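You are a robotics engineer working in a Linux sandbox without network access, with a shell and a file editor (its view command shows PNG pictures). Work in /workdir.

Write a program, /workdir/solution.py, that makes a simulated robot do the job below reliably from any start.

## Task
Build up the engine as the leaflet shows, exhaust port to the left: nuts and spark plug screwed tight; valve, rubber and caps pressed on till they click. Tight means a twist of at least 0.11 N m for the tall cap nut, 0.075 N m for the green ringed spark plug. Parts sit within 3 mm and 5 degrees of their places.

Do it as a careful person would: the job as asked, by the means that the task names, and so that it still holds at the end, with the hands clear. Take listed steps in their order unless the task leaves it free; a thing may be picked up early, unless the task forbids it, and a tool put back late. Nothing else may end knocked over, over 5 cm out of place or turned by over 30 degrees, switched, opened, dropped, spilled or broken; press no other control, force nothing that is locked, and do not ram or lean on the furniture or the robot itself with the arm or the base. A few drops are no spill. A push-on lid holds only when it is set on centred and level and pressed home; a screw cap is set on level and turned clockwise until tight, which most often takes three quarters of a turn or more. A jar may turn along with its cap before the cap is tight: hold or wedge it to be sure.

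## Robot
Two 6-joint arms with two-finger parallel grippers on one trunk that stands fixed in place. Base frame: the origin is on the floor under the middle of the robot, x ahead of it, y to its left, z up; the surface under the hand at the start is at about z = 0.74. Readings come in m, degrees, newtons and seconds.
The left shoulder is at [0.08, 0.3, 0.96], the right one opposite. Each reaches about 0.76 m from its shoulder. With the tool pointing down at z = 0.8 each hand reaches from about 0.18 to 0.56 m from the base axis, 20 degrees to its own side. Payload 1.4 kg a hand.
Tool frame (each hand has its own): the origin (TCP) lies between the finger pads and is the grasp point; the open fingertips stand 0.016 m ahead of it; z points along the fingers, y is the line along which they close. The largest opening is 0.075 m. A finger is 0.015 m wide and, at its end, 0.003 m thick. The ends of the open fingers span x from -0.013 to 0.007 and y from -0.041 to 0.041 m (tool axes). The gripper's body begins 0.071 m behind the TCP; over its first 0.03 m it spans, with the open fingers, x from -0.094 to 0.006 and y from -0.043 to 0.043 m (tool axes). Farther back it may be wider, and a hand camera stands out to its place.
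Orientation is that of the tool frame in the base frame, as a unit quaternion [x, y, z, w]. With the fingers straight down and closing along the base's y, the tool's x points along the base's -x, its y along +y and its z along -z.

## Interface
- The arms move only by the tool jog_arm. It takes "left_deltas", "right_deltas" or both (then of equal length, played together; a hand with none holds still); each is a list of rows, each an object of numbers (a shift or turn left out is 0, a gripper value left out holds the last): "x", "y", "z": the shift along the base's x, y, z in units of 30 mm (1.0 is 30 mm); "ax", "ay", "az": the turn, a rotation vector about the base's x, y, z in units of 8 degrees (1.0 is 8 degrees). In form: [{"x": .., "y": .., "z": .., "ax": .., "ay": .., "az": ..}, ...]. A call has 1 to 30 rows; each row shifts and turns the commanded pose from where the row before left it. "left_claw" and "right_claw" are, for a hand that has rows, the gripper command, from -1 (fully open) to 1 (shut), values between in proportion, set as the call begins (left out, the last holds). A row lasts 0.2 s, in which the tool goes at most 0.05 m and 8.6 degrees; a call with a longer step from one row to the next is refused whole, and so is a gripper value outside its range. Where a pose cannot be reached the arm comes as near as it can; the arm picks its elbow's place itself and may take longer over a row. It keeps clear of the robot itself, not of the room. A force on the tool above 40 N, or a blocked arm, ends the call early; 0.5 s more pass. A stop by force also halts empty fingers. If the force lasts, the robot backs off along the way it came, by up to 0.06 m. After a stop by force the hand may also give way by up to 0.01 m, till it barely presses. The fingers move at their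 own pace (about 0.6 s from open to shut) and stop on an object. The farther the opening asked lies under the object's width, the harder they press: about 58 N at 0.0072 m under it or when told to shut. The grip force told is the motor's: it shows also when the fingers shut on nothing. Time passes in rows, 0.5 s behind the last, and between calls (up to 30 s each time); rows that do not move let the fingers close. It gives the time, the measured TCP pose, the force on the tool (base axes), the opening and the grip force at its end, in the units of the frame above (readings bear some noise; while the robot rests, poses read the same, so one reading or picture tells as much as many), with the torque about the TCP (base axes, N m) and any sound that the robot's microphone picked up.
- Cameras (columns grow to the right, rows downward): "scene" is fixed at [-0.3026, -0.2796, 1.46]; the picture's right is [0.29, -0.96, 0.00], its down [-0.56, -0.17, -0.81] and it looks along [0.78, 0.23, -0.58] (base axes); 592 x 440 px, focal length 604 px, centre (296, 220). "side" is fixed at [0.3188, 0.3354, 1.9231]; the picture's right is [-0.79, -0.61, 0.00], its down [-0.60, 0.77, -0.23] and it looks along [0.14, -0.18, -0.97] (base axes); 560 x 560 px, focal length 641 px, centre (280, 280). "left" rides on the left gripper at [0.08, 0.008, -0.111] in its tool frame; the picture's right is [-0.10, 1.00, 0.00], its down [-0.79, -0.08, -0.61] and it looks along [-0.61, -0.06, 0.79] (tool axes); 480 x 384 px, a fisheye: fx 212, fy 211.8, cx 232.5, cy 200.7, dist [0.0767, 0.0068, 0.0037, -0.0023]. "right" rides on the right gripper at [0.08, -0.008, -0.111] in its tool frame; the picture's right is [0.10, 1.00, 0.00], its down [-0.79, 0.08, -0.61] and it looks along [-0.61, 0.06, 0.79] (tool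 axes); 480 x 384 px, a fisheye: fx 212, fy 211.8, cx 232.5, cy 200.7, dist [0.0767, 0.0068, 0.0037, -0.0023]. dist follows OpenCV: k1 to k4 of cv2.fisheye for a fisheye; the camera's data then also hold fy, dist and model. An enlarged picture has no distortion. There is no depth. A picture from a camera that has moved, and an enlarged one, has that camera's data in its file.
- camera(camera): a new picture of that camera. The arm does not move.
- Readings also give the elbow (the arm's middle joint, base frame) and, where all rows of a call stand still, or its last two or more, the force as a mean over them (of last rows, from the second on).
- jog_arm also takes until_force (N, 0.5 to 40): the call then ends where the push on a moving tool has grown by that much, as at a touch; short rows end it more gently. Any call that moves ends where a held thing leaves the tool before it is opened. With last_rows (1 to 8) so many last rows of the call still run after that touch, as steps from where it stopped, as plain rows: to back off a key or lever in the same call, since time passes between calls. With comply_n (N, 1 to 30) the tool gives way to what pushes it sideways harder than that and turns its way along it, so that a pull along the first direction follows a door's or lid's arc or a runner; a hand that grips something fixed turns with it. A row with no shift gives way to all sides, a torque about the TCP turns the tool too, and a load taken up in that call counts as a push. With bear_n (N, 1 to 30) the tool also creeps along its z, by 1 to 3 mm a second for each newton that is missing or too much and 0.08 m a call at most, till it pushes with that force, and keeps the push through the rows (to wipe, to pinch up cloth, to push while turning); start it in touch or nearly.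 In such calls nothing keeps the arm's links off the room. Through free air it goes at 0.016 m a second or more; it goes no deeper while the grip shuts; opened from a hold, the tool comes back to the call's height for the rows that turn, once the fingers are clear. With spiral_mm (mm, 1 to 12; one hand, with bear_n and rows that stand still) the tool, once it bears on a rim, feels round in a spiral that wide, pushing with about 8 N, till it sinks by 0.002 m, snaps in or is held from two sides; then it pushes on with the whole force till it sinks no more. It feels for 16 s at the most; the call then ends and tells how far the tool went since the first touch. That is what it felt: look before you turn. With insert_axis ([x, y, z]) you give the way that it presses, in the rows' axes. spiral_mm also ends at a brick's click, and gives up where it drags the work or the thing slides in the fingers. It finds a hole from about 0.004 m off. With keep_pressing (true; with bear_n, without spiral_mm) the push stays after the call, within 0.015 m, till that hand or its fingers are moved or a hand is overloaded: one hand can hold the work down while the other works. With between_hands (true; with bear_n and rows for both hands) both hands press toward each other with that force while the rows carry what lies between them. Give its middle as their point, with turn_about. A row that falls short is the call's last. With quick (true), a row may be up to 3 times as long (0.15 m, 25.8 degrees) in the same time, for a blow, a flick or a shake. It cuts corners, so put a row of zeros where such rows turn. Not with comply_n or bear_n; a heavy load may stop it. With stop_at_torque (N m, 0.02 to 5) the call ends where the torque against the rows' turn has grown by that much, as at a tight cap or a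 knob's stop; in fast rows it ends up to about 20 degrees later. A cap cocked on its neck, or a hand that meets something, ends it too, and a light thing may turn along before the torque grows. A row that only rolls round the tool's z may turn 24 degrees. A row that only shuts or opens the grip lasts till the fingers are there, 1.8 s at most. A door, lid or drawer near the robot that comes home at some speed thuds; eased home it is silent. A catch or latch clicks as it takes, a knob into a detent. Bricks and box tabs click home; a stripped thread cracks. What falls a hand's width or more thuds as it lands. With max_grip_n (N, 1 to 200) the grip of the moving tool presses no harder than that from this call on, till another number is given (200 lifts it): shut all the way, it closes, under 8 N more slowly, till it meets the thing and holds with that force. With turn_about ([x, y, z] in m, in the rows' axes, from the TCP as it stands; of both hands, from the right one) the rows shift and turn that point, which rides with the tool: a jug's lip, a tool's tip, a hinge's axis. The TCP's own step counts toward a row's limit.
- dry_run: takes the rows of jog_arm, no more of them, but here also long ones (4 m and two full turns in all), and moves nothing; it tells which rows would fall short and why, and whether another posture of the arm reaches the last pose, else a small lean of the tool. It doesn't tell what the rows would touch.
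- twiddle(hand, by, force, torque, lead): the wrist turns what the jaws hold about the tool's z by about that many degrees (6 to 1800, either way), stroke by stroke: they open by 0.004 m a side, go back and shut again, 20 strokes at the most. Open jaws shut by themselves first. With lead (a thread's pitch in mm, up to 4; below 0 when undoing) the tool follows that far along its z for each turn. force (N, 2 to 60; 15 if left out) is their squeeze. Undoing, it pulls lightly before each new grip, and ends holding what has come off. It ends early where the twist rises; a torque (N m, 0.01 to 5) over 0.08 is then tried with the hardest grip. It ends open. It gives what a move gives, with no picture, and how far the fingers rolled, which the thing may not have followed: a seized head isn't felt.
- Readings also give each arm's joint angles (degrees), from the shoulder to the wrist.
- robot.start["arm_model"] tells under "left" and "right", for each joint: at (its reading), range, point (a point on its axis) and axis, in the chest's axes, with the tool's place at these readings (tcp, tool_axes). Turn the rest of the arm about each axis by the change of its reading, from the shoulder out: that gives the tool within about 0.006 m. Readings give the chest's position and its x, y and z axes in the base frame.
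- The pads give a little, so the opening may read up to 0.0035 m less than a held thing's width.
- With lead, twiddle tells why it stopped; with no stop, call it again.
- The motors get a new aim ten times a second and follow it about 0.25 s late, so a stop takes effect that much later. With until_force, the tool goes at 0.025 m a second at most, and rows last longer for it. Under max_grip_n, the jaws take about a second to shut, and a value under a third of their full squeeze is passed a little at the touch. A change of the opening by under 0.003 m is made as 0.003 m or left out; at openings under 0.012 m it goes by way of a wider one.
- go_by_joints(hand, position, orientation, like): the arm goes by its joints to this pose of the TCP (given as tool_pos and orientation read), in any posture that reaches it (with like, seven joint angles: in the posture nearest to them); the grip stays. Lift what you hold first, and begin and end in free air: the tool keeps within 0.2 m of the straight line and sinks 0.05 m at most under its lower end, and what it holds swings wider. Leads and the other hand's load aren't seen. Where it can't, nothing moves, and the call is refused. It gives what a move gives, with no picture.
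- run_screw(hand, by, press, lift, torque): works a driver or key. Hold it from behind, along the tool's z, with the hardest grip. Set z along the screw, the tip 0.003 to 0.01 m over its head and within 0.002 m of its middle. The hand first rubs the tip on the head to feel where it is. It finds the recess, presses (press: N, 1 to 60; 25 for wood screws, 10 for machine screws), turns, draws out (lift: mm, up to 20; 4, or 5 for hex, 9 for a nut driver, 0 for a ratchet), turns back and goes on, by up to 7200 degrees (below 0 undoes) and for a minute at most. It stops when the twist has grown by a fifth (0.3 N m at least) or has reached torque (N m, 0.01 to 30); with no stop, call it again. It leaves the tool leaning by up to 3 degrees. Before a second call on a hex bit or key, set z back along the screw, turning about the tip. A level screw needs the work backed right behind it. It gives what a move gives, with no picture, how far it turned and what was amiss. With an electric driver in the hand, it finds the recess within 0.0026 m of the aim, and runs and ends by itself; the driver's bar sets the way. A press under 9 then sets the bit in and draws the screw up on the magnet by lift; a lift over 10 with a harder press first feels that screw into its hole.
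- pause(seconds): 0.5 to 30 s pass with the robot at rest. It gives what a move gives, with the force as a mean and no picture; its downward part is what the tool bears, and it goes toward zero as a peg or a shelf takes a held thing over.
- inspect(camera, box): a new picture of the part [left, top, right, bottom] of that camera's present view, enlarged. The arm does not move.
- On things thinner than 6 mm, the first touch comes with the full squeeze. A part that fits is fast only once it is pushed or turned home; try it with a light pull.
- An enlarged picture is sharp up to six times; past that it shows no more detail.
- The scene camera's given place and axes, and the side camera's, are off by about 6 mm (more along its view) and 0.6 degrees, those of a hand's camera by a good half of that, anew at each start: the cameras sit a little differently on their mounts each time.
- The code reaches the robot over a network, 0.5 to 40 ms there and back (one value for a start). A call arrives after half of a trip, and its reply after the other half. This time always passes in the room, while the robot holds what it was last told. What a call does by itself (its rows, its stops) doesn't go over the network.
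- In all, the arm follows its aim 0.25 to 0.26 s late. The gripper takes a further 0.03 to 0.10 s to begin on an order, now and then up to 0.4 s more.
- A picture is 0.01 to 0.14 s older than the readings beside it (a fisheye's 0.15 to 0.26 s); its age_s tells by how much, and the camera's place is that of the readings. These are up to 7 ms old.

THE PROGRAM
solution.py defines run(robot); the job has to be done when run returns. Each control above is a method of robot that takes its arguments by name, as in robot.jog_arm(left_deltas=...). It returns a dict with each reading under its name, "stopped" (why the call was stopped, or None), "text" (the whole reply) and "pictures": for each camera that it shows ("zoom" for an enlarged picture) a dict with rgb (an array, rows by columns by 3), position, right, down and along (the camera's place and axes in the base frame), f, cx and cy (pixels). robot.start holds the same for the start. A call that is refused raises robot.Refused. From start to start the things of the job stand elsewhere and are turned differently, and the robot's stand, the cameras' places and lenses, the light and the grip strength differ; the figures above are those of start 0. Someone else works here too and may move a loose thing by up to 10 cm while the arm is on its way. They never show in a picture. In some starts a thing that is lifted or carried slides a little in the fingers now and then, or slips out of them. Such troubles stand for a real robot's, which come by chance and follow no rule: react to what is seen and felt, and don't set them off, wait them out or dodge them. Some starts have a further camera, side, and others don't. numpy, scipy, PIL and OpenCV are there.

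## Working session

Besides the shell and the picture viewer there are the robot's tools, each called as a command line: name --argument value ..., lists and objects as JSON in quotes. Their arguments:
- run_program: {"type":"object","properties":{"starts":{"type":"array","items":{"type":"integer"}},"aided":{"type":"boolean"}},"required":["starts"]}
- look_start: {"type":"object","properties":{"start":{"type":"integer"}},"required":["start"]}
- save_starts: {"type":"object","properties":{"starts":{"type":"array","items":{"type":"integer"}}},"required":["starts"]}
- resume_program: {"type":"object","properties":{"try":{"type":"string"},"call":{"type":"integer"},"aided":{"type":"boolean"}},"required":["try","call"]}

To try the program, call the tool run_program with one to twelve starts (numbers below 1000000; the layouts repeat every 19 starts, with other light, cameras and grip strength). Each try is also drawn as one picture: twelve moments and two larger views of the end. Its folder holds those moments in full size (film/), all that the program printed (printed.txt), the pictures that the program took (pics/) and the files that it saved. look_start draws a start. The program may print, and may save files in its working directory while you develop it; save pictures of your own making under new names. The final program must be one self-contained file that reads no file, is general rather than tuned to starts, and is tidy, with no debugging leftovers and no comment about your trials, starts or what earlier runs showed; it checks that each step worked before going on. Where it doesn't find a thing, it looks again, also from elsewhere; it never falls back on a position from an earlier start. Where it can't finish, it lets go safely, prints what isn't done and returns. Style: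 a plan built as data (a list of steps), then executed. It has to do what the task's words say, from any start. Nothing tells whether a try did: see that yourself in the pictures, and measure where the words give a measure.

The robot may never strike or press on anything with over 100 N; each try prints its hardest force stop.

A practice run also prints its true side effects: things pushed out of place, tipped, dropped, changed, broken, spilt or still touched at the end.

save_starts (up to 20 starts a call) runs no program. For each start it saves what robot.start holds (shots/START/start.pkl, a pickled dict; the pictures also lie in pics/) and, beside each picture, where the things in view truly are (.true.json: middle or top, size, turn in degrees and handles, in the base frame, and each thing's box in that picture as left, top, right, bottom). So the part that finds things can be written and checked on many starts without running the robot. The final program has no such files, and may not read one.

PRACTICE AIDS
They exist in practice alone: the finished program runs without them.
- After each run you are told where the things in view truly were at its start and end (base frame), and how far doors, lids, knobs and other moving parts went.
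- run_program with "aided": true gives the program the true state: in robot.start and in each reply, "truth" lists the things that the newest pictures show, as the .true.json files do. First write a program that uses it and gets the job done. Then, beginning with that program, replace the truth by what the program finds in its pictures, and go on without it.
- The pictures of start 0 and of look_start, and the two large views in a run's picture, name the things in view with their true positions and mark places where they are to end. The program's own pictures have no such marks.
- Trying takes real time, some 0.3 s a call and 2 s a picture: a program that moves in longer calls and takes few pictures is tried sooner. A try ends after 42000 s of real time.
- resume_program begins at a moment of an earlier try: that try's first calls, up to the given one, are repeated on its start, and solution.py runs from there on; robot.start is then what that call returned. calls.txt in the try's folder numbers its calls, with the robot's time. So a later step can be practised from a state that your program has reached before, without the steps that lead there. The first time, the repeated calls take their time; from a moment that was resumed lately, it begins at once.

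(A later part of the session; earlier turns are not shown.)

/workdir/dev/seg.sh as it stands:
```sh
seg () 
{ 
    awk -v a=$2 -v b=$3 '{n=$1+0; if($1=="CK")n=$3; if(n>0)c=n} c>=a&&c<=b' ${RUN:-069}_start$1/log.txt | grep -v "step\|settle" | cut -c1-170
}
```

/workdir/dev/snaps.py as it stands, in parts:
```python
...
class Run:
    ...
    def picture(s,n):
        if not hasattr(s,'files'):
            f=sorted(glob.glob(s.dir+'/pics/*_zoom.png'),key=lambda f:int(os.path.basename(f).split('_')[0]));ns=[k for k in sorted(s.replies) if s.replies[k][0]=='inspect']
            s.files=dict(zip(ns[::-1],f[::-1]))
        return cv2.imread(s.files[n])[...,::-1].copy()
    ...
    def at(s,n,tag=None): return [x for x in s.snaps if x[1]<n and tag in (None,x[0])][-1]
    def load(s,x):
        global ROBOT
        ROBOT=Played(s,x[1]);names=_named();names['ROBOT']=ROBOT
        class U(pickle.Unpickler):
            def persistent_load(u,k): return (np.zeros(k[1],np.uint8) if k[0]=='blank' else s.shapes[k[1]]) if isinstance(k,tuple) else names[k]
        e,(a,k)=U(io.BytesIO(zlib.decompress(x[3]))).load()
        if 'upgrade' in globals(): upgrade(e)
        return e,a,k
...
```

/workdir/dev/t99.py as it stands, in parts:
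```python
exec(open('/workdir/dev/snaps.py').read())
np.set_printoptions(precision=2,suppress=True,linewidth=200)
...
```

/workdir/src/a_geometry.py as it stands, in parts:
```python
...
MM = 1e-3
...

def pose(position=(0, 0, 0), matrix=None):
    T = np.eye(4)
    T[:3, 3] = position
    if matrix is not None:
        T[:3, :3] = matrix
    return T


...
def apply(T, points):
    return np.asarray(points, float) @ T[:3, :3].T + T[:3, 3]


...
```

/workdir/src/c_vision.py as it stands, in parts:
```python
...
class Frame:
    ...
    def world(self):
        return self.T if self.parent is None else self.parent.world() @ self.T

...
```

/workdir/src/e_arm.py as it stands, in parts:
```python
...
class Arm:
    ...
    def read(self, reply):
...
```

```bash
cd /workdir; cat src/h_skills.py
```

```text
# ---------------------------------------------------------------- handling parts

class Hands(Survey):
    """Taking parts up and putting them down."""

    def examine(self, arm, part, slack=0.012, doubt=0.005, twists=(0, -6, 6, -12, 12)):
        """Find a resting part again in a close picture. Gives its match, or None if other things hide it."""
        view, start = arm.picture(part.centre(), part.shape.radius + slack), part.T.copy()
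        motions = [about(part.centre(), rot(Z * a * DEG)) for a in twists]
        whole, shown, sure = (len(visible(view, part, covers, 999)[0])
                              for covers in ([], self.covers(arm), self.covers(arm) + [self.room.trunk]))
        if shown < 0.25 * whole + 10:
            return None
        match = refind(view, part, self.covers(arm), part.spun(motions), slack, np.array([doubt, doubt, 0.0015]),
                       (1.5 * DEG, 1.5 * DEG, 8 * DEG), np.eye(3))[0]
        trace('examine', part.name, match, G6(start, part.T))
        show(view, [part], 'examine')
        if match < 0.6:
            part.T = start
        return match if match >= 0.6 or sure > 0.7 * shown else None

    def examine_load(self, arm):
        """Find how the part sits in the fingers. Tells whether it was made out."""
        part, axes = arm.load, arm.hand.T[:3, :3]
        arm.check_load()
        start, tips, best = part.T.copy(), apply(arm.hand.T, [0, 0, 0.01]), (0.5, part.T.copy())
        for slack, most, handicap in ((0.006, 12, 0), (0.016, 30, 0.06)):
            view = arm.picture(part.centre(), part.shape.radius + slack + 0.002)
            motions = [about(tips, rot(axes[:, 1] * a * DEG)) for a in sorted(range(-most, most + 1, 6), key=abs)]
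            match, edges = refind(view, part, self.covers(arm), part.spun(motions), slack,
                                  np.array([0.25, 0.1, 0.25]) * slack, (2 * DEG, 5 * DEG, 3 * DEG), axes)
            trace('load', part.name, match, edges, G6(start, part.T), 'opening', arm.opening * 1000)
            show(view, [part], 'load')
            best = max(best, (match * min(edges / 30, 1) - handicap, part.T), key=lambda result: result[0])
            part.T = start
            if match > part.kind.plain:
                break
        part.T = best[1]
        if part.shape.radius > 0.04 and best[0] < part.kind.plain:
            return hunt(view, part, self.covers(arm), tips, axes, best[0], part.kind.plain + 0.08) > 0.6
        return best[0] > 0.5

    def get_level(self, arm, point):
        """Learn from a wide picture of the big things round a point how high the hand is."""
        view = arm.picture(point, 0.16)
        bodies = [body for body in self.things(BLOCK, BOARD, RACK) if norm(body.centre() - point) < 0.2]
        free = [arm.hand.doubt(0.002, 0.005)]
        free += [body.doubt((0.003, 0.003, 1e-5), (1e-5, 1e-5, 0.02)) for body in bodies]
        fit([(view, body) for body in bodies + [self.engine]], free, self.covers(arm), reach=6 * MM)
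        trace('level', G6(arm.hand.prior, arm.hand.T))
        arm.learn()

    def get_round(self, arm, T):
        """Lower the open fingers round a part to a pose. If one of them lands on it, they go up and aim anew."""
        way = exit_way(T)
        arm.glide(shifted(T, MM * way), step=0.005)
        short = gap(T, arm.hand.T)[:3] @ way
        if short > 8 * MM:
            trace('landed', G6(T, arm.hand.T))
            arm.glide(shifted(T, (short + 6 * MM) * way), step=0.005)
            arm.settle(shifted(T, (short + 5 * MM) * way))
            arm.glide(shifted(T, MM * way), step=0.005)

    def grasp(self, move, part, force):
        """Shut the fingers on a part, with a look at it from several heights on the way down."""
        arm, start, way = move.arm, part.T, exit_way(part.T @ move.grasp)

        def tool(height):
            return shifted(part.spun_to(start) @ move.grasp, height * way)

        arm.other.park()
        arm.jaws(move.opening)
        heights = [0.08, HOVER, 0.014]
        path, room = arm.postures(np.array([tool(height) for height in np.linspace(0.08, HOVER, 4)]))
        if room.min() < 2 * DEG or arm.free(path) < 7 * MM:
            del heights[0]
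        arm.travel(arm.postures(tool(heights[0]))[0], rest=3)
        self.get_level(arm, part.centre())
        seen = False
        for height in heights:
            if height < heights[0]:
                arm.glide(tool(height), step=0.007, rest=3, free=True)
            match = self.examine(arm, part, *((0.004, 0.001) if seen else (0.012, 0.002)))
            if match is not None and match < 0.6 and seen:
                match = self.examine(arm, part, 0.012, 0.002)
            if match is not None and match < (0.42 if seen else 0.6) and height <= HOVER:
                raise Trouble(f"the {part.name} is not where it was")
            seen |= match is not None and match >= 0.6
        self.get_round(arm, tool(0))
        thin = part.shape.high[2] < 3 * MM
        arm.settle(tool(-0.5 * MM * thin), tries=9)
        if thin and gap(tool(0), arm.hand.T)[2] > 0.4 * MM:
            arm.sink(arm.hand.T[:3, 3], gap(tool(0), arm.hand.T)[2] + 0.6 * MM)
        arm.jaws(0, force, rows=7)
        trace('grip', arm.opening * 1000, 'of', move.width * 1000, arm.reply[arm.side + '_grasp_force'], G6(tool(0), arm.hand.T))
        if not 0.55 * move.width < arm.opening < move.width + (9 if move.drag else 4) * MM:
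            arm.jaws(move.opening, rows=4)
            arm.lift(HOVER * way)
            raise Trouble(f"the fingers have missed the {part.name}")
        return (inv(arm.hand.T) @ tool(0))[1, 3] * Y

    def take(self, move, part):
        """Pick a part up. Tells whether it was made out in the fingers."""
        arm, way = move.arm, exit_way(part.T @ move.grasp)
        centring = self.grasp(move, part, part.kind.grip)
        part.T, part.parent = shifted(move.skew @ inv(arm.hand.T) @ part.T, -centring), arm.hand
        arm.load, arm.gripped = part, arm.opening
        arm.lift(HOVER * way, rest=3)
        arm.retreat()
        return self.examine_load(arm)

    def drag(self, move, part):
        """Slide a part over the bench to where it can be picked up."""
        arm = move.arm
        self.grasp(move, part, 20)
        self.examine(arm, part, 0.02, twists=range(-36, 37, 6))
        motions = way_nearer(arm, part)
        poses, pull = motions @ arm.hand.T, unit(apply(motions[-1], part.centre()) - part.centre())
        path = arm.divided([arm.q, *arm.postures(poses)[0]], 0.008, 3 * DEG)[1:]
        trace('drag', pull, G6(part.T, motions[-1] @ part.T), len(path))
        lead = arm.leaning(0.7 * part.kind.weight * pull, poses[0, :3, 3])
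        arm.follow(path, push=np.outer(np.linspace(1, 0.5, len(path)), lead))
        trace('dragged', arm.opening * 1000, G6(poses[-1], arm.hand.T))
        if arm.opening > 0.5 * move.width:
            part.T = motions[-1] @ part.T
        arm.play([arm.q] * 2)
        arm.jaws(move.opening, rows=4)
        arm.lift(HOVER * exit_way(arm.hand.T), step=0.006)
        arm.retreat()

    def rake(self, part, arm, T, shift, force):
        """Set the fingertips on a part, in a pose of the hand, and draw it along by a shift while they push down."""
        centre = part.centre()
        trace('rake', arm.side, shift * 1000, angle(T[:3, 2], -Z) / DEG)
        arm.other.park()
        arm.jaws(0, 20, rows=3)
        arm.travel(arm.postures(shifted(T, HOVER * Z))[0], rest=3)
        self.get_level(arm, centre)
        if (self.examine(arm, part, doubt=0.002) or 1) < 0.42:
            raise Trouble(f"the {part.name} is not where it was")
        T = shifted(T, part.centre() - centre + 4 * MM * Z)
        arm.glide(T, step=0.007, free=True)
        if part.kind is not HEAD:
            arm.settle(T)
        trace('rake at', G6(T, arm.hand.T))
        arm.sink(T[:3, 3], gap(T, arm.hand.T)[2] + 6 * MM)
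        trace('rake down', G6(T, arm.hand.T))
        shares = np.r_[np.linspace(0, 1, max(round(norm(shift) / 0.008), 10)), 1, 1, 1]
        path = arm.postures(np.array([shifted(arm.hand.T, shift * share) for share in shares]))[0]
        lead = arm.leaning(0.7 * part.kind.weight * unit(shift) - force * Z, T[:3, 3])
        arm.follow(path, rest=1, push=np.outer(np.r_[np.ones(len(path) - 1), 0.3], lead))
        trace('raked', G6(shifted(T, shift), arm.hand.T))
        arm.play([arm.q])
        arm.lift(HOVER * Z)
        arm.retreat()
        part.T = shifted(part.T, 0.7 * shift)

    def release(self, arm, rise=HOVER, least=3 * MM):
        """Let the load go and rise from it. The fingers open by the least margin, or wider if there is room."""
        part, arm.load = arm.load, None
        part.hand_over(None)
        arm.play([arm.q] * 2)
        shift = rise * exit_way(arm.hand.T)
        path = arm.postures(np.array([arm.hand.T, shifted(arm.hand.T, shift / 2)]))[0]
        free = [wide for wide in MARGINS if arm.clearance(path, arm.opening + 2 * wide, [part], table=False) > 3 * MM]
        arm.jaws(min(arm.opening + 2 * max([least] + free) + 1.5 * MM, MOST_OPEN), rows=4)
        arm.lift(shift, step=0.006, rest=3)

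    def put_down(self, arm, planned=None):
        """Set the load on the bench: as planned, if the hold allows it."""
        part = arm.load
        for _ in range(3):
            spin = None if planned is None else Station(arm, part, planned, taking=False).best()
            T, hold = way_down(arm) if spin is None else planned @ spin, part.T
            arm.travel(arm.postures(shifted(T, 0.025 * Z) @ inv(hold))[0], rest=3)
            self.examine_load(arm)
            T = T @ inv(part.spun_to(hold)) @ part.T
            if norm(between(hold, part.spun_to(hold)) * SPAN) < 4 * MM:
                break
        self.get_level(arm, T[:3, 3])
        arm.glide(shifted(T, 4 * MM * Z) @ inv(part.T), step=0.007, rest=0)
        arm.glide(shifted(T, -4 * MM * Z) @ inv(part.T), step=0.002)
        trace('put down', spin is not None, G6(T, part.world()))
        self.release(arm, least=5 * MM)
        part.T = pose((*part.T[:2, 3], T[2, 3]), T[:3, :3])
        part.T = part.rested(self.room)

    def recover(self, keep=None):
        """Bring both hands into the open, and empty but for a part that may be kept."""
        for arm in self.arms:
            if arm.load is not None:
                arm.play([arm.q] * 3)
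            elif norm(gap(arm.modelled(), arm.hand.T)[:3]) > 8 * MM:
                arm.forget()
            if arm.has_lost():
                arm.load.hand_over(None)
                arm.load = None
            if arm.load is None and arm.reply[arm.side + "_grasp_force"] > 4:
                arm.jaws(min(arm.opening + 0.008, MOST_OPEN), rows=4)
            arm.retreat()
        for arm in self.arms:
            if arm.load not in (None, keep):
                arm.other.park()
                self.put_down(arm)


# ---------------------------------------------------------------- fitting parts

class Fitter(Hands):
    """Work at the engine."""

    def __init__(self, robot):
        super().__init__(robot)
        self.tips, self.watched, self.strokes = None, False, []

    def marks(self, point):
        """The things on the engine by which a camera finds its place near a point."""
        self.tips = self.tips or Body("tips", stud_tips_shape(), np.eye(4), self.engine)
        return [self.engine, self.tips] + [body for body in self.room.bodies if getattr(body, "fitted", False)
                                           and norm(body.centre() - point) < 0.07 + 1.5 * body.shape.radius]

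    def wide_view(self, arm, point):
        """A picture of a point and of much of the engine."""
        view = arm.picture((point + self.place(30, 0, 70)) / 2, 0.11)
        view.covers += self.covers(arm)
        return view

    def lock_on(self, view, marks):
        """Fit a hand's pose to the marks in its picture, from further first guesses if need be. Gives the match."""
        arm, pairs, results = view.arm, [(view, body) for body in marks], []
        told = arm.hand.T

        def first_guesses():
            yield told
            yield arm.modelled()
            for body in sorted(marks, key=lambda body: -len(visible(view, body, [], 999)[0]))[:2]:
                arm.hand.T = arm.modelled()
                shrink = max(2, round(0.0007 / view.pixel_size(body.centre())))
                for _, _, glance in guesses(view, body, [], [np.eye(4)], 20, shrink):
                    yield inv(glance) @ arm.modelled()

        for guess in first_guesses():
            arm.hand.T = guess
            arm.hand.doubt(0.003, 0.01)
            fit(pairs, [arm.hand], reach=6 * MM)
            match = overall(fit(pairs, [arm.hand], reach=1.5 * MM))
            results.append((match - 0.03 * bool(results) - 4 * norm(gap(told, arm.hand.T)[:3]), match, arm.hand.T))
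            if match > 0.78:
                break
        _, match, arm.hand.T = max(results, key=lambda result: result[0])
        trace('lock', arm.side, np.array([r[1] for r in results]), G6(told, arm.hand.T))
        if match < 0.5:
            arm.hand.T = told
        return match

    def orient(self, arm, point):
        """Learn from a wide picture of the engine where the hand is. Gives the match."""
        match = self.lock_on(self.wide_view(arm, point), self.marks(point))
        arm.learn()
        return match

    def watch(self, arm, mouth, path):
        """Bring the other arm's camera to where it sees a mouth from the side. Tells whether it got there."""
        part, point = arm.load, mouth[:3, 3]
        hand = Frame(shifted(mouth, 3 * MM * Z) @ inv(part.T))
        bodies = [Body(body.name, body.shape, body.T, hand) for body in arm.cover()]
        bodies += [body for body in self.room.bodies if body is not part]
        ahead = unit(point - apply(hand.T, arm.mount[:3, 3]))
        held = Body(part.name, part.shape, part.T, hand)

        def want(eyes):
            return 6 * (unit(point - eyes) @ ahead) ** 2

        def sees(share, eye):
            points = apply(held.world(), part.shape.outline(apply(inv(held.world()), eye))[0])
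            points = points[thinned(len(points), 200)]
            points = points[unhidden(eye, points, [held], held)]
            rim = point + level(polygon(4 * MM, 6), 1.5 * MM)
            return unhidden(eye, points, bodies).mean() > share and unhidden(eye, rim, bodies).mean() > 0.8

        for share in (0.55, 0.3):
            if arm.other.face(point, (0.19, 0.3), (10, 42), want, functools.partial(sees, share), path):
                arm.other.play([arm.other.q])
                return True
        return False

    def close_ups(self, arm, point, radius):
        """Pictures of a point from the hand that holds the load, and from the one that watches."""
        views = [one.picture(point, radius) for one in [arm, arm.other][:1 + self.watched]]
        for view in views:
            view.covers += self.covers(view.arm)
        return views

    def triangulate(self, arm):
< truncated lines 297-308 >
...n, part), (other, part)], [part], reach=MM)
            match = np.mean([share if edges > 20 else 0.5 for share, edges in matches])
            results.append((match - 0.015 * bool(results), part.world()))
        match, T = max(results, key=lambda result: result[0])
        part.place(T if match > 0.6 else start)
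        trace('triangulate', np.array([m for m, _ in results]), G6(start, part.world()))
        for view in (own, other): show(view, [part], 'triangulate')

    def make_out(self, arm, point):
        """Find the hands' poses and that of the load from scratch."""
        self.orient(arm, point)
        self.watched = self.watched and self.orient(arm.other, point) > 0.55
        self.examine_load(arm)
        if self.watched:
            self.triangulate(arm)

    def line_up(self, arm, point):
        """Find how the load stands to the engine, from a wide picture and close ones. Gives the load's match."""
        part, marks = arm.load, self.marks(point)
        arm.check_load()
        wide = self.wide_view(arm, point)
        views = self.close_ups(arm, (point + part.centre()) / 2, max(0.04, part.shape.radius + 0.005))
        self.lock_on(wide, marks)
        loose = 1.0 if len(visible(views[0], part, [], 99)[0]) > 30 else 0.15
        free = [arm.hand.doubt(0.002, 0.007), arm.other.hand.doubt(0.0005, 0.001),
                part.doubt(loose * np.array([2, 0.6, 2]) * MM, loose * np.array([1, 3, 2]) * DEG, arm.hand.T[:3, :3])]
        free += [body.doubt((0.3 * MM, 0.3 * MM, 1e-5), (1e-4, 1e-4, 0.3 * DEG)) for body in marks[2:]]
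        scene = [(view, body) for view in views + [wide] for body in marks]
        fit(scene, free, reach=1.5 * MM)
        fit([(view, part) for view in views], [part], reach=3 * MM)
        results = fit([(view, part) for view in views] + scene, free, reach=MM)
        trace('line up', np.array(results[:len(views)]).T.ravel(), 'marks', np.array([overall(results[len(views) + k * len(marks):][:len(marks)]) for k in range(len(views) + 1)]), G6(arm.hand.prior, arm.hand.T)[:3], G6(arm.other.hand.prior, arm.other.hand.T)[:3], 'part', G6(part.prior, part.T))
        for view in views: show(view, [part] + marks, 'line up', view.covers)
        arm.learn()
        arm.other.hand.T = arm.other.hand.prior
        for body in marks[2:]:
            body.T = blend(body.prior, body.T, 0.3 * (overall(results[len(views):]) > 0.75))
        return min([match for match, edges in results[:len(views)] if edges > 20], default=0.0)

    def follow_load(self, arm, point):
        """Keep track of how the load stands to the engine. Tells whether it was made out."""
        if self.line_up(arm, point) > 0.6:
            return True
        self.make_out(arm, point)
        return self.line_up(arm, point) > 0.45

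    def align(self, arm, mouth, play, rounds=12):
        """Bring the load in line with a pose some millimetres under it. Gives its height over that pose."""
        part, blind = arm.load, 0
        lever = float(np.clip(part.shape.radius, 0.018, 0.04))
        for count in range(rounds + 1):
            blind += not self.follow_load(arm, mouth()[:3, 3])
            if blind > 2:
                raise Trouble(f"the {part.name} cannot be made out over its seat")
            way, error = arm.sinking(part.world()[:3, 3]), gap(part.world(), part.over(mouth()))
            height = -error[2]
            shoulder = arm.linkage.jacobian(arm.q, part.world()[:3, 3])[:, 1]
            error -= shoulder * error[2] / shoulder[2]
            trace('off', error[:2] * 1000, 'height', height * 1000, error[3:] / DEG)
            if not 2.5 * MM < height < 10 * MM:
                error[:3] += way * (height - 6 * MM) / -way[2]
            error[3:5] *= max(0, 1 - 1.7 * DEG / max(norm(error[3:5]), 1e-9))
            weights = np.diag([1, 1, 1, lever, lever, lever if part.kind.order else 0])
            weights[:3, :3] -= 0.7 * np.outer(way, way)
            if count == rounds or norm(weights @ error) < play * (1 + count / 16):
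                return height
            if norm(weights @ error) > 5 * MM:
                self.bring_to(arm, mouth(), 7 * MM)
            else:
                arm.nudge_by(error, part.world()[:3, 3], weights)

    def bring_to(self, arm, T, height, **options):
        arm.glide(shifted(arm.load.over(T), height * Z) @ inv(arm.load.T), step=0.005, **options)

    def depth_in(self, arm, mouth):
        """How deep the load is in an opening; below zero if it is not in line with it, or not to be made out."""
        if not self.follow_load(arm, mouth()[:3, 3]):
            return -1.0
        error = gap(arm.load.over(mouth()), arm.load.world())
        way = arm.sinking(arm.load.world()[:3, 3])
        trace('lowered', error * np.repeat([1000, 1 / DEG], 3))
        astray = min(norm(error[:2]), norm(error[:2] - way[:2] * error[2] / way[2]))
        return max(-error[2], 0) if astray < (4 if arm.load.kind.weight else 2.5) * MM else -astray

    def insert(self, arm, mouth, step, guided):
        """Bring the load over a pose at which it enters an opening, and lower it into that.

        A guided load is on the studs already, and cannot be far off."""
        part = arm.load
        for count in range(4):
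            arm.anchor()
            if count or not guided:
                self.make_out(arm, mouth()[:3, 3])
            self.bring_to(arm, mouth(), 7.5 * MM, free=not guided)
            height = self.align(arm, mouth, step.play * MM * (1 + 0.5 * guided), 3 if guided else 12)
            arm.sink(part.world()[:3, 3], height + step.depth * MM)
            depth = self.depth_in(arm, mouth)
            if 0 <= depth < step.enough * MM:
                arm.shake(part.world()[:3, 3], 1.3 * MM, 0, step.push)
                depth = self.depth_in(arm, mouth)
            if depth >= step.enough * MM:
                return
            self.bring_to(arm, mouth(), 12 * MM)
        raise Trouble(f"the {part.name} does not go on")

    def look_from(self, arm, part, eyes):
        """Take an arm's camera to where it sees a part on the engine, away from these earlier places."""
        covers = [body for body in self.room.bodies if body is not part]
        points = apply(part.world(), part.shape.edges[thinned(len(part.shape.edges), 60), :3])

        def want(places):
            return sum(5 * np.exp(-np.sum((places - eye) ** 2, 1) / 0.12 ** 2) for eye in eyes)

        arm.other.park()
        return arm.face(part.centre(), (0.17 + part.shape.radius, 0.3 + part.shape.radius), (25, 75), want,
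                        lambda eye: unhidden(eye, points, covers).mean() > 0.3)

    def locate(self, arm, part, poses):
        """Find which of these poses, roughly, a part on the engine has. Tells whether it has one."""
        point, eyes = apply(poses[0], part.shape.middle), []
        for count in range(4):
            part.place(poses[0])
            if count and not self.look_from(arm, part, eyes):
                arm = arm.other
                continue
            eyes.append(apply(arm.hand.T, arm.mount[:3, 3]))
            if self.orient(arm, point) < 0.55:
                continue
            view, results = arm.picture(point, part.shape.radius + 0.015), []
            for T in poses:
                part.place(T)
                fit([(view, part)], [part.doubt(2 * MM, 4 * DEG)], self.covers(arm), reach=3 * MM)
                match, edges = fit([(view, part)], [part], self.covers(arm), MM)[0]
                results.append((match * min(edges / 25, 1), part.world()))
            match, T = max(results, key=lambda result: result[0])
            part.place(T if match > part.kind.faint else poses[0])
            trace('locate', part.name, np.array([m for m, _ in results]), G6(poses[0], T))
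            show(view, [part], 'locate', self.covers(arm))
            if match > part.kind.faint:
                return True
        return False

    def touch(self, part, spot, opening, dislike=lambda poses: 0):
        """Set the fingertips of one hand on a spot of a part, given in the part's frame. Gives the arm."""
        point = apply(part.world(), spot)
        poses = fingertips(point + MM * Z)
        rise = max(HOVER, self.place(0, 0, STUD_TOP + 10)[2] - point[2]) if opening == STRADDLE else HOVER
        arm, T = best_touch(self.arms, poses, steepness(poses) + dislike(poses), opening, [part], rise)
        if arm is None:
            raise Trouble(f"no hand reaches the {part.name}")
        arm.other.park()
        arm.jaws(opening, 20, rows=3)
        arm.travel(arm.postures(shifted(T, rise * Z))[0], rest=3)
        self.orient(arm, point)
        arm.glide(shifted(T, 5 * MM * Z), step=0.008, free=True)
        self.orient(arm, point)
        arm.settle(shifted(T, 4 * MM * Z))
        arm.sink(point, 7 * MM)
        return arm

    def stroke(self, part, seat, thread):
        """The arm and the hand poses of a long clockwise stroke on a seated part, unlike those already tried."""
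        options = []
        for arm, lean in itertools.product(self.arms, range(24, 72, 6)):
            hold = pinch((0, 0, thread.height), Y, 0, thread.reach, [lean])[0][0]
            yaws = heading(seat[:3, 3] - arm.linkage.foot) - np.arange(-16, 17) * STRIDE
            poses = poses_of(seat[:3, 3], turns(2, yaws)) @ hold
            q, room = arm.linkage.readings(poses)
            room = np.minimum(room, arm.linkage.readings(shifted(poses, (thread.rise + 8) * MM * Z))[1])
            gaps = np.array([arm.clearance(one[None], thread.opening, [part]) if left > 0 else -1
                             for one, left in zip(q, room)])
            costs = 3 * np.exp(-np.maximum(room, 0) / (7 * DEG)) + np.exp(-np.maximum(gaps, -MM) / (1.5 * MM))
            costs += sum(likeness(poses, T) for user, T in self.strokes if user is arm)
            costs[(room < 3 * DEG) | (gaps < -MM)] = np.inf
            for steps in (16, 12, 8):
                windows = np.lib.stride_tricks.sliding_window_view(costs, steps + 1).max(1)
                first = int(windows.argmin())
                if windows[first] < np.inf:
                    options.append((16 / steps + lean / 90 + windows[first], arm, poses[first:first + steps + 1]))
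        if not options:
            raise Trouble(f"no hand can turn the {part.name}")
        return min(options, key=lambda option: option[0])[1:]

    def gauge(self, arm, part, seat, height):
        """How high a part on its thread stands over its seat; the expected height if it is not to be made out."""
        before, start = arm.hand.T, shifted(part.over(seat), height * Z)
        self.orient(arm, seat[:3, 3])
        part.place(start)
        view = arm.picture(part.centre(), part.shape.radius + 0.01)
        match = refind(view, part, self.covers(arm), part.spun([np.eye(4)]), 0.004, np.array([0.0005, 0.0005, 0.003]),
                       (2 * DEG, 2 * DEG, 10 * DEG), np.eye(3))[0]
        show(view, [part], 'gauge')
        trace('gauge', match, gap(seat, part.world())[:3] * 1000, 'tilt', angle(part.world()[:3, 2], Z) / DEG, 'phase', heading(part.world()[:3, 0]) / DEG % 60)
        if match < 0.6:
            part.place(start)
        if match < 0.6 and norm(gap(before, arm.hand.T)[:3]) > 4 * MM:
            arm.hand.T = before
            arm.learn()
        return gap(seat, part.world())[2]

    def turn_once(self, arm, poses, thread, force=None):
        """Make a stroke that pushes down with a force, or an idle one over the part. Gives the twist at two points.

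        It begins and ends over the first pose: open fingers that turn beside the part would catch on it.
        It is cut short where the part, being tight, forces the fingers aside."""
        high = shifted(poses, thread.rise * MM * Z)
        path, grip, twists = arm.postures(high)[0], {}, []
        arm.anchor()
        if force:
            for _ in range(3):
                arm.settle(high[0], 2.5 * MM, 3)
                arm.glide(poses[0], step=0.006, rest=1)
                trace('  down', G6(poses[0], arm.hand.T))
                if norm(gap(poses[0], arm.hand.T)[:3]) < 6 * MM:
                    break
                arm.glide(high[0], step=0.006)
            arm.settle(poses[0], 3 * MM, 2)
            path, grip = arm.postures(poses)[0], dict(wait=6, **arm.claw(0, thread.grip))
        for begin, end, options in ((1, len(path) - 4, grip), (len(path) - 4, len(path), {})):
            arm.follow(path[begin:end], rest=1, push=arm.leaning(-(force or 0) * Z, poses[0, :3, 3]), **options)
            twists.append(arm.reply[arm.side + "_ft_torque"][2])
            astray = gap(*arm.linkage.true(np.array([path[end - 1], arm.q]))[2])
            trace('  twist', twists[-1], arm.opening * 1000, astray * np.repeat([1000, 1 / DEG], 3))
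            if arm.opening < 0.008:
                raise Trouble("the fingers have missed it in a stroke")
            if force and norm(astray[:2]) > 4.5 * MM:
                break
        back = arm.postures(high[:end][::-1])[0]
        rising = np.linspace(path[end - 1], back[0], 4)[[1, 2, 3, 3]]
        arm.follow(np.vstack([rising, back]), wait=3, **arm.claw(thread.opening))
        return np.array([twists[0], twists[1] if len(twists) > 1 else np.nan])

    def screw(self, part, seat, thread):
        """Turn a part on its thread till it sinks no more and the fingers slip. Tells whether it is tight."""
        arm, poses = self.stroke(part, seat, thread)
        self.strokes.append((arm, poses[len(poses) // 2]))
        trace('stroke', arm.side, len(poses), angle(poses[0, :3, 2], -Z) / DEG)
        strokes, sinks = round(64 / (len(poses) - 1)), (len(poses) - 1) * STRIDE / (2 * math.pi) * thread.pitch
        height = gap(seat, part.world())[2]

        def stroke():
            return shifted(poses, height * Z)

        arm.other.park()
        arm.jaws(thread.opening)
        arm.travel(arm.postures(shifted(stroke()[0], (thread.rise + 8) * MM * Z))[0], rest=3)
        height = before = self.gauge(arm, part, seat, height)
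        arm.glide(shifted(stroke()[0], thread.rise * MM * Z), step=0.006)
        easy, slips, stalls = [self.turn_once(arm, stroke(), thread)], 0, 0
        for count in range(1, 10 * strokes):
            twists = self.turn_once(arm, stroke(), thread, min(2 + 2 * stalls, 6))
            slips = slips + 1 if np.nanmax(twists - np.nanmedian(easy, 0)) > thread.twist else 0
            if not slips:
                easy.append(twists)
                height = max(height - sinks, min(height, 0))
            if count % strokes == 0 or slips == 3:
                height = self.gauge(arm, part, seat, height)
            if count % strokes == 0:
                stalls, before = (stalls + 1 if before - height < 0.35 * strokes * sinks else 0), height
            firm = slips + 1.5 * stalls
            if firm >= 2.5 and height < 1.3 * MM or firm >= 7:
                break
        arm.lift(0.012 * Z)
        return firm >= 2.5 and height < 2.5 * MM
```

```bash
cd /workdir/runs; . ../dev/seg.sh; RUN=084 seg 115 880 1300 | cut -c1-170 | grep -v "^ *off\|  twist\|line up\|lock " | head -150
```

```text
882 off [ 0.4  -0.59] height 4.68 [ 0.3  -0.16  0.01]
886 off [-0.17 -0.77] height 4.72 [0.22 0.12 0.01]
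890 off [ 0.47 -0.16] height 4.76 [ 0.54 -0.25  0.01]
891   sink 9.26 short 1.38
894 lowered [-0.64 -0.05 -2.12 -0.39  0.63 -0.  ]
CK call 897 t 1061 cpu 197 placed washer
899 locate washer [0.91 0.46 0.26 0.2 ] [-0.6  -0.02  0.04 -0.08  0.06 -0.  ]
899 standing 0.05 False
CK call 899 t 1061 cpu 197 done 10 washer
907 look at washer (array([ 0.46, -0.21, -0.12,  0.05, -0.12, -0.01]), 1.13)
907 plan washer 10.56 [('left', 'hold 32 lean -12', 'skew 0', 30, ([-0.21, 0.06, 0.0], 1.0)), ('left', 'hold 39 lean 30', 'skew 0', 30, ([-0.03, -0.03, 0.18], 1.0))]
912 level [-0.18 -1.73  0.2  -0.17 -0.06 -0.01]
913 examine washer 0.94 [-0.13  0.08 -0.06 -0.1  -0.86 11.98]
915 examine washer 0.65 [ 0.13 -0.77  0.29 -0.1   0.47  5.92]
917 examine washer 0.29 [ 0.51  0.2  -0.03  0.69  0.52 -5.63]
919 grip 14.80 of 16.00 32.80 [-1.54 -1.01  0.34  0.14 -0.14 -0.08]
921 load washer 1.00 92 [ 1.26 -0.04  0.39 -0.03  0.44 -0.02] opening 14.80
924 load washer 0.99 92 [ 0.08  0.04 -0.21  0.07 -0.18  0.03] opening 14.80
925 level [-1.34 -1.54 -2.31 -0.07  0.19  0.07]
927 put down True [-0.53 -0.17 -0.46  0.14 -0.03  0.21]
937 look at washer (array([ 1.23,  0.11,  0.06,  0.31, -0.29,  0.06]), 1.13)
937 plan washer 3.10 [('left', 'hold 39 lean 30', 'skew 0', 30, ([-0.03, -0.03, 0.18], 1.0))]
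941 level [-1.04  0.14 -1.33  0.08  0.08 -0.  ]
942 examine washer 0.97 [-1.03  0.31 -0.47 -0.12 -0.11  5.98]
944 examine washer 0.97 [ 0.59  0.4   0.72  0.   -0.13  0.03]
946 examine washer 0.97 [ 0.28 -0.15  0.62 -0.01  0.06  6.03]
957   sink 1.21 short 0.89
958 grip 13.70 of 16.00 33.90 [-0.56  0.54  0.64 -0.12 -0.04  0.6 ]
960 load washer 1.00 90 [-1.95 -0.07 -0.37 -0.64 -0.23  0.84] opening 13.70
963 load washer 0.98 89 [-0.16 -0.01  0.21  0.26  0.02 -0.34] opening 13.70
965 watched True
968 load washer 0.95 88 [-0.17  0.01  0.31 -0.33 -0.11  0.42] opening 13.70
970 triangulate [0.72 0.95 0.94 0.94 0.95 0.71] [ 0.03 -1.55 -0.91 -0.07 -0.06 -0.02]
974 off [ 1.47 -0.69] height 4.90 [-0.78 -0.65 -0.01]
978 off [-0.69 -0.16] height 4.78 [-0.7   0.78 -0.01]
982 off [-0.49  0.47] height 4.75 [-0.42  0.46 -0.01]
986 off [-0.11  0.37] height 4.89 [-0.52  0.14 -0.01]
987   sink 9.39 short 1.91
990 lowered [-0.06 -0.22 -1.44  0.46  0.02 -0.  ]
CK call 993 t 1214 cpu 246 placed washer
995 locate washer [0.91 0.55 0.35 0.4 ] [-0.05 -0.1   0.1   0.15 -0.2   0.07]
995 standing 0.13 False
CK call 995 t 1214 cpu 246 done 11 washer
1003 look at washer (array([ 0.56,  0.12, -0.08,  0.01,  0.14,  0.  ]), 1.08)
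1003 plan washer 7.83 [('right', 'hold 33 lean -6', 'skew 0', 30, ([0.03, -0.03, 0.18], 1.0))]
1007 level [-0.23  0.76  0.39  0.08 -0.2   0.17]
1008 examine washer 0.88 [-0.11 -0.12  0.    0.2  -0.04 -6.  ]
1010 examine washer 0.06 [ 4.11 -2.5   2.99 -0.04  0.14  6.02]
1012 examine washer 0.03 [-0.65 -4.13 -1.6  -0.08 -0.09 -0.01]
1015 grip 13.90 of 16.00 32.00 [-0.16 -0.25 -0.04  0.02 -0.   -0.13]
1017 load washer 0.44 87 [-1.35 -0.09 -1.21 -0.57  2.23 -0.01] opening 13.90
1018 load washer 0.43 86 [-1.67 -0.02 -0.94 -0.23  3.55  0.16] opening 13.90
1022 load washer 0.90 87 [-1.07 -0.09 -0.41 -0.16  0.58 -0.03] opening 13.90
1023 level [-0.05 -0.48 -2.02  0.16 -0.21 -0.  ]
1025 put down False [-0.75  1.37  2.76  0.5   0.28 -0.07]
1035 look at washer (array([-0.61,  0.45,  3.83, -0.44,  0.35, 21.82]), 1.08)
1035 plan washer 3.13 [('right', 'hold 39 lean 30', 'skew 0', 30, ([0.03, -0.03, 0.18], 1.0))]
1039 level [-0.29  0.29 -2.5  -0.02  0.01  0.02]
1040 examine washer 0.96 [ 1.58 -0.71  1.18 -0.45  0.02 -0.02]
1042 examine washer 0.98 [-0.38 -0.58  0.73  0.02 -0.08  0.02]
1044 examine washer 0.96 [-0.04 -0.07  0.31 -0.    0.13 -0.03]
1055   sink 1.69 short 1.62
1056 grip 13.70 of 16.00 34.10 [-1.2  -0.24  1.25  0.14  0.21 -0.25]
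1058 load washer 0.99 94 [-1.62 -0.23 -0.57  0.67  0.08 -0.97] opening 13.70
1061 load washer 0.97 90 [-0.19  0.01  0.32  0.07 -0.02 -0.03] opening 13.70
1063 watched True
1066 load washer 0.97 90 [-0.07  0.01  0.13 -0.02  0.07  0.03] opening 13.70
1068 triangulate [0.96 0.95 0.94 0.95 0.95 0.95] [-0.06  0.67 -0.39 -0.12 -0.06  0.03]
1072 off [0.08 1.82] height 8.87 [ 0.41 -1.12  0.02]
1076 off [-0.81  1.54] height 7.16 [ 0.24 -0.49  0.02]
1080 off [0.12 0.26] height 6.88 [ 0.23 -0.38  0.02]
1081   sink 11.38 short 1.35
1084 lowered [-0.76 -0.19 -3.55 -0.56  0.9   0.  ]
CK call 1087 t 1328 cpu 263 placed washer
1089 locate washer [0.88 0.44 0.27 0.23] [-0.62  0.16 -0.26  0.31 -0.66 -0.01]
1089 standing -0.19 False
CK call 1089 t 1328 cpu 263 done 12 washer
1097 look at washer (array([ 1.47, -0.33,  0.01,  0.04, -0.44, -0.01]), 1.0)
1097 plan washer 10.07 [('left', 'hold 42 lean 50', 'skew 15', 30, ([-0.03, 0.03, 0.18], 1.0))]
1103 level [-0.8  -1.44 -1.46 -0.05 -0.11 -0.11]
1104 examine washer 0.96 [-1.02  0.33  0.19 -0.01  0.07 -6.01]
1106 examine washer 0.91 [ -1.06   0.53   0.62  -0.03  -0.13 -17.  ]
1108 examine washer 0.96 [-0.65  0.16  0.59 -0.21  0.28 -0.54]
1112 grip 13.70 of 16.00 33.40 [ 0.18 -0.38 -1.43 -0.49 -0.28 -0.01]
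1114 load washer 0.64 86 [-1.05 -1.53 -1.51  0.21  7.2  -0.55] opening 13.50
1115 load washer 0.81 158 [ 14.27 -14.07  -5.83  -0.69  15.06   1.82] opening 13.50
1118 load washer 0.77 145 [ 5.2   1.14  1.97 -0.44  2.04  1.94] opening 13.50
1120 load washer 0.20 121 [-1.38  5.85  3.58  0.15  0.1  -0.71] opening 13.50
1121 load washer 0.62 151 [-14.36  13.56   0.62   0.27  -4.37  -0.91] opening 13.50
1123 load washer 0.65 109 [ -1.67  -1.86  -0.93  -1.49 -13.64   5.51] opening 13.50
1124 load washer 0.69 151 [-0.17  0.47 -0.9  -2.12 -0.43  8.68] opening 13.50
1126 watched True
1129 load washer 0.92 101 [-0.99  1.34  1.48 -1.37  0.49  3.4 ] opening 13.50
1131 triangulate [0.65 0.97 0.97 0.97 0.97 0.97] [ 5.45  0.79  0.17  0.05 -0.2  -0.  ]
1135 off [2.29 0.99] height 5.42 [-0.98 -0.55 -0.01]
1139 off [ 2.11 -2.35] height 2.78 [-0.66 -0.04 -0.  ]
1143 off [ 0.13 -0.24] height 2.10 [-0.68  0.41 -0.  ]
1147 off [-0.   -0.71] height 7.47 [-0.84  0.45 -0.01]
1151 off [-0.41 -0.15] height 7.37 [-0.31  0.59 -0.01]
1152   sink 11.87 short 0.52
1155 lowered [ 0.28  0.48 -3.55  0.41 -0.2   0.  ]
CK call 1158 t 1416 cpu 281 placed washer
1160 locate washer [0.28 0.34 0.57 0.98] [-0.32  0.24 10.8   1.45 -4.97 -0.01]
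1160 standing 11.28 False
1171   sink 7.00 short 1.51
1176 locate washer [0.77 0.34 0.29 0.2 ] [-0.36  0.33 -0.13 -0.55  0.74 -0.02]
1176 standing -0.04 False
CK call 1176 t 1439 cpu 284 done 13 washer
1183 look at nut (array([-2.03,  0.07, -0.08, -0.05,  0.11, -1.2 ]), 1.09)
1183 plan nut 5.99 [('left', 'hold 123 lean 90', 'skew 0', 40, ([-0.17, 0.03, 0.01], 0.0)), ('left', 'hold 26 lean 60', 'skew 0', 29, ([0.03, 0.03, 0.18], 1.0))]
1188 level [-0.5  -0.6  -0.15  0.08  0.12 -0.16]
1189 examine nut 0.93 [-1.27  0.95  0.41  0.16  0.09 -0.  ]
1191 examine nut 0.90 [ 0.52  0.08  0.08 -0.16 -0.17  0.09]
1193 examine nut 0.99 [-1.24 -0.03  0.04 -0.58  0.13  0.1 ]
1199 grip 25.30 of 26.00 33.10 [ 0.36 -0.35  0.32 -0.27 -0.4  -0.74]
1201 load nut 0.99 148 [ 0.21  0.33  0.18 -0.89  1.41 -0.4 ] opening 25.30
1204 load nut 0.99 148 [ 0.04  0.04 -0.09 -0.07 -0.02 -0.05] opening 25.30
1205 level [-1.28  0.1  -0.73  0.13  0.27  0.06]
1207 put down True [-0.47 -0.39  0.53 -0.01 -0.15 -0.3 ]
1217 look at nut (array([ 1.19, -0.53,  0.27, -0.04, -0.06, -0.9 ]), 1.08)
1217 plan nut 2.57 [('left', 'hold 26 lean 60', 'skew 0', 29, ([0.03, 0.03, 0.18], 1.0))]
1221 level [ 0.22 -0.44 -0.52 -0.01 -0.15 -0.11]
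1222 examine nut 0.92 [-0.39 -0.18  0.38  1.35 -0.56 -0.02]
1224 examine nut 0.90 [ 0.66 -0.88  0.73 -0.81  0.23 -0.13]
1226 examine nut 0.87 [ 0.27  0.25  0.   -0.15  0.11  0.05]
1237 grip 14.10 of 15.00 33.00 [ 0.78 -0.33  1.33  1.   -0.16 -0.53]
1239 load nut 0.87 185 [ 0.64  0.21 -0.47 -0.08  0.63  0.55] opening 14.10
1242 load nut 0.96 186 [ 0.09  0.1  -0.16 -0.1   0.17 -0.05] opening 14.10
1244 watched True
1247 load nut 0.96 186 [ 0.05  0.01 -0.08 -0.03  0.03 -0.03] opening 14.10
1249 triangulate [0.94 0.92 0.92 0.92 0.92 0.84] [ 0.32 -0.08  0.07 -0.16 -0.54 -0.24]
1253 off [0.85 1.14] height 7.23 [-0.59 -0.83 -0.01]
1257 off [ 1.79 -0.15] height 4.51 [-0.7  -0.87 -0.01]
1261 off [ 0.42 -1.43] height 2.70 [-1.65 -0.19 -0.  ]
1265 off [ 0.52 -1.01] height 2.42 [-1.09 -0.34 -0.  ]
1269 off [-0.08 -0.98] height 2.93 [-1.09 -0.14 -0.  ]
1273 off [ 0.02 -0.34] height 3.05 [-0.22 -0.37 -0.  ]
1274   sink 9.05 short 2.76
1275   sink 9.05 short -0.58
1278 lowered [-0.3  -0.05 -4.91  0.16 -0.28  0.  ]
1279   sink 3.00 short 3.02
1280   sink 3.00 short 2.89
1281 start 60.00 [-0.43 -0.36  5.5   0.13 -0.38 -0.6 ]
CK call 1285 t 1581 cpu 303 placed nut
1287 locate nut [0.93 0.69 0.68 0.65 0.57 0.59 0.56 0.42 0.45 0.69 0.53 0.57] [-0.17  0.35 -0.33 -0.08  0.03  0.12]
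1287 stroke right 17 24.00
1294 gauge 0.88 [ 0.02 -0.12  5.32] tilt 0.32 phase 15.54
1300   down [-0.29  1.59  2.77  0.14 -0.09  0.12]
```

```bash
cd /workdir/dev; cat vs.py; cat seg.sh; cat snaps.py
```

```text
"""vs.py run first last [cols] [scale]: sheet of overlay pictures"""
import sys,glob,cv2,numpy as np,os
d=sorted(glob.glob(f"/workdir/runs/{sys.argv[1]}") or glob.glob(f"/workdir/runs/{sys.argv[1]}*"))[0]
spec=sys.argv[2].split(',');cols=int(sys.argv[3]) if len(sys.argv)>3 else 4;sc=float(sys.argv[4]) if len(sys.argv)>4 else .7
def ok(n): return any(int(s.split('-')[0])<=n<=int(s.split('-')[-1]) for s in spec)
fs=[f for f in sorted(glob.glob(d+'/v*.jpg')) if ok(int(os.path.basename(f)[1:5]))][:24]
ims=[cv2.resize(cv2.imread(f),(int(480*sc),)*2,interpolation=cv2.INTER_AREA) for f in fs];ims+=[ims[0]*0]*(-len(ims)%cols)
cv2.imwrite(sys.argv[5] if len(sys.argv)>5 else '/tmp/a.png',np.vstack([np.hstack(ims[k:k+cols]) for k in range(0,len(ims),cols)]))
seg () 
{ 
    awk -v a=$2 -v b=$3 '{n=$1+0; if($1=="CK")n=$3; if(n>0)c=n} c>=a&&c<=b' ${RUN:-069}_start$1/log.txt | grep -v "step\|settle" | cut -c1-170
}
"""offline access to snapshots: for s in Snaps(run).of('line_up'): e,a,k=s.load(); e.line_up(*a,**k)"""
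import glob,pickle,io,zlib,sys,os
for _f in sorted(glob.glob('/workdir/src/[a-z]*_*.py')): exec(compile(open(_f).read(),_f,'exec'))
OFFLINE=True
exec(open('/workdir/dev/harness.py').read())
sys.path.insert(0,"/workdir/dev")
SHOWN=[]
def show(view,bodies,name='',covers=()):
    im=(255*(view.rgb[...,::-1]/255.)**(1/1.3)).astype(np.uint8).copy()
    for k,b in enumerate(bodies):
        n,p,a=visible(view,b,covers,300,border=0)
        for u,v in view.project(apply(b.world(),p)): cv2.circle(im,(int(round(u*4)),int(round(v*4))),3,[(0,255,0),(255,255,0),(255,0,255),(0,255,255)][k%4],-1,cv2.LINE_AA,2)
    cv2.putText(im,f'{ROBOT.n} {name}',(4,14),0,.5,(0,255,255),1);SHOWN.append(im)
def sheet(cols=4,scale=.8,ims=None):
    ims=[cv2.resize(i,(int(480*scale),)*2,interpolation=cv2.INTER_AREA) for i in (SHOWN if ims is None else ims)];ims+=[ims[0]*0]*(-len(ims)%cols)
    cv2.imwrite('/tmp/a.png',np.vstack([np.hstack(ims[k:k+cols]) for k in range(0,len(ims),cols)]))
def record(*a): pass
def checkpoint(*a): pass
def _all(path):
    out=[]
    with open(path,'rb') as f:
        while 1:
            try: out.append(pickle.load(f))
            except EOFError: return out
class Played:
    class Refused(Exception): pass
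    def __init__(s,run,n): s.run,s.n=run,n
    def __getattr__(s,k):
        def call(**a):
            s.n+=1;kind,r=s.run.replies[s.n]
            if kind!=k: raise StopIteration(f'{s.n}: {kind} was called, not {k}')
            r=dict(r)
            if k=='inspect': r['pictures']={'zoom':{**r['pictures']['zoom'],'rgb':s.run.picture(s.n)}}
            return r
        return call
class Run:
    def __init__(s,name):
        s.dir=sorted(glob.glob(f'/workdir/runs/{name}' if '_' in str(name) else f'/workdir/runs/{name}_*'))[0];s.name=os.path.basename(s.dir)
        s.replies={n:(k,r) for n,k,r in _all(s.dir+'/replies.pkl')};s.snaps=_all(s.dir+'/snaps.pkl');s.shapes=[]
        for d in _all(s.dir+'/shapes.pkl'): o=Shape.__new__(Shape);o.__dict__.update(d);s.shapes.append(o)
    def picture(s,n):
        if not hasattr(s,'files'):
            f=sorted(glob.glob(s.dir+'/pics/*_zoom.png'),key=lambda f:int(os.path.basename(f).split('_')[0]));ns=[k for k in sorted(s.replies) if s.replies[k][0]=='inspect']
            s.files=dict(zip(ns[::-1],f[::-1]))
        return cv2.imread(s.files[n])[...,::-1].copy()
    def of(s,*tags): return [x for x in s.snaps if x[0] in tags]
    def at(s,n,tag=None): return [x for x in s.snaps if x[1]<n and tag in (None,x[0])][-1]
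    def load(s,x):
        global ROBOT
        ROBOT=Played(s,x[1]);names=_named();names['ROBOT']=ROBOT
        class U(pickle.Unpickler):
            def persistent_load(u,k): return (np.zeros(k[1],np.uint8) if k[0]=='blank' else s.shapes[k[1]]) if isinstance(k,tuple) else names[k]
        e,(a,k)=U(io.BytesIO(zlib.decompress(x[3]))).load()
        if 'upgrade' in globals(): upgrade(e)
        return e,a,k
    def redo(s,x):
        e,a,k=s.load(x);return e,a,getattr(e,x[0])(*a,**k)
def upgrade(e):
    for a in getattr(e,'arms',[]):
        if not hasattr(a,'home'): a.home=np.r_[math.copysign(45*DEG,a.linkage.foot[1]),FOLDED[1:]]
_named0=_named
def _named():
    g=_named0();g.setdefault('PORT',None);return g
```

```bash
cd /workdir/dev; cat > /tmp/w1.py <<'E'
exec(open('/workdir/dev/snaps.py').read())
R=Run('084_start115')
ins=[n for n in sorted(R.replies) if R.replies[n][0]=='inspect' and 897<=n<=1300]
e,a,k=R.load(R.at(1290))
eng=e.engine.world()
p=apply(eng,np.array([29,29,171])*MM)
print('stud',p)
ims=[]
for n in ins:
    z=R.replies[n][1]['pictures']['zoom']
    d=p-np.array(z['position'])
    zz=d@np.array(z['along'])
    if zz<=0.02: continue
    u=z['cx']+z['f']*(d@np.array(z['right']))/zz; v=z['cy']+z['f']*(d@np.array(z['down']))/zz
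    im=R.picture(n)
    H,W=im.shape[:2]
    if not(0<u<W and 0<v<H): continue
    r=int(z['f']*0.045/zz)
    im=cv2.copyMakeBorder(im,r,r,r,r,cv2.BORDER_CONSTANT)
    c=im[int(v):int(v)+2*r,int(u):int(u)+2*r]
    c=(255*(cv2.resize(c,(480,480))[...,::-1]/255.)**(1/1.3)).astype(np.uint8).copy()
    cv2.putText(c,f'{n} d={zz:.2f}',(4,30),0,1,(0,255,255),2)
    ims.append((n,c))
print([n for n,_ in ims])
pickle.dump(ims,open('/tmp/w1.pkl','wb'))
E
python3 /tmp/w1.py
```

```text
stud [ 0.41 -0.12  0.91]
[898, 899, 941, 966, 967, 972, 973, 976, 977, 980, 981, 984, 985, 988, 989, 994, 1064, 1065, 1068, 1070, 1072, 1074, 1076, 1078, 1080, 1082, 1084, 1088, 1127, 1128, 1133, 1135, 1137, 1139, 1141, 1143, 1145, 1149, 1153, 1155, 1159, 1166, 1168, 1175, 1179, 1213, 1245, 1246, 1251, 1252, 1253, 1255, 1256, 1257, 1259, 1260, 1261, 1263, 1264, 1265, 1267, 1268, 1269, 1271, 1272, 1273, 1276, 1277, 1278, 1286, 1287, 1293, 1294]
```

```bash
cd /workdir/dev; cat > /tmp/w2.py <<'E'
import pickle,cv2,numpy as np,sys
ims=dict(pickle.load(open('/tmp/w1.pkl','rb')))
ns=[int(x) for x in sys.argv[1].split(',')]
l=[cv2.resize(ims[n],(280,280),interpolation=cv2.INTER_AREA) for n in ns];cols=5
l+=[l[0]*0]*(-len(l)%cols)
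cv2.imwrite('/tmp/a.png',np.vstack([np.hstack(l[k:k+cols]) for k in range(0,len(l),cols)]))
E
python3 /tmp/w2.py 898,899,941,966,967,994,1064,1065,1088,1127,1128,1159,1166,1175,1179,1213,1245,1246,1286,1293
```

```text
(no output)
```

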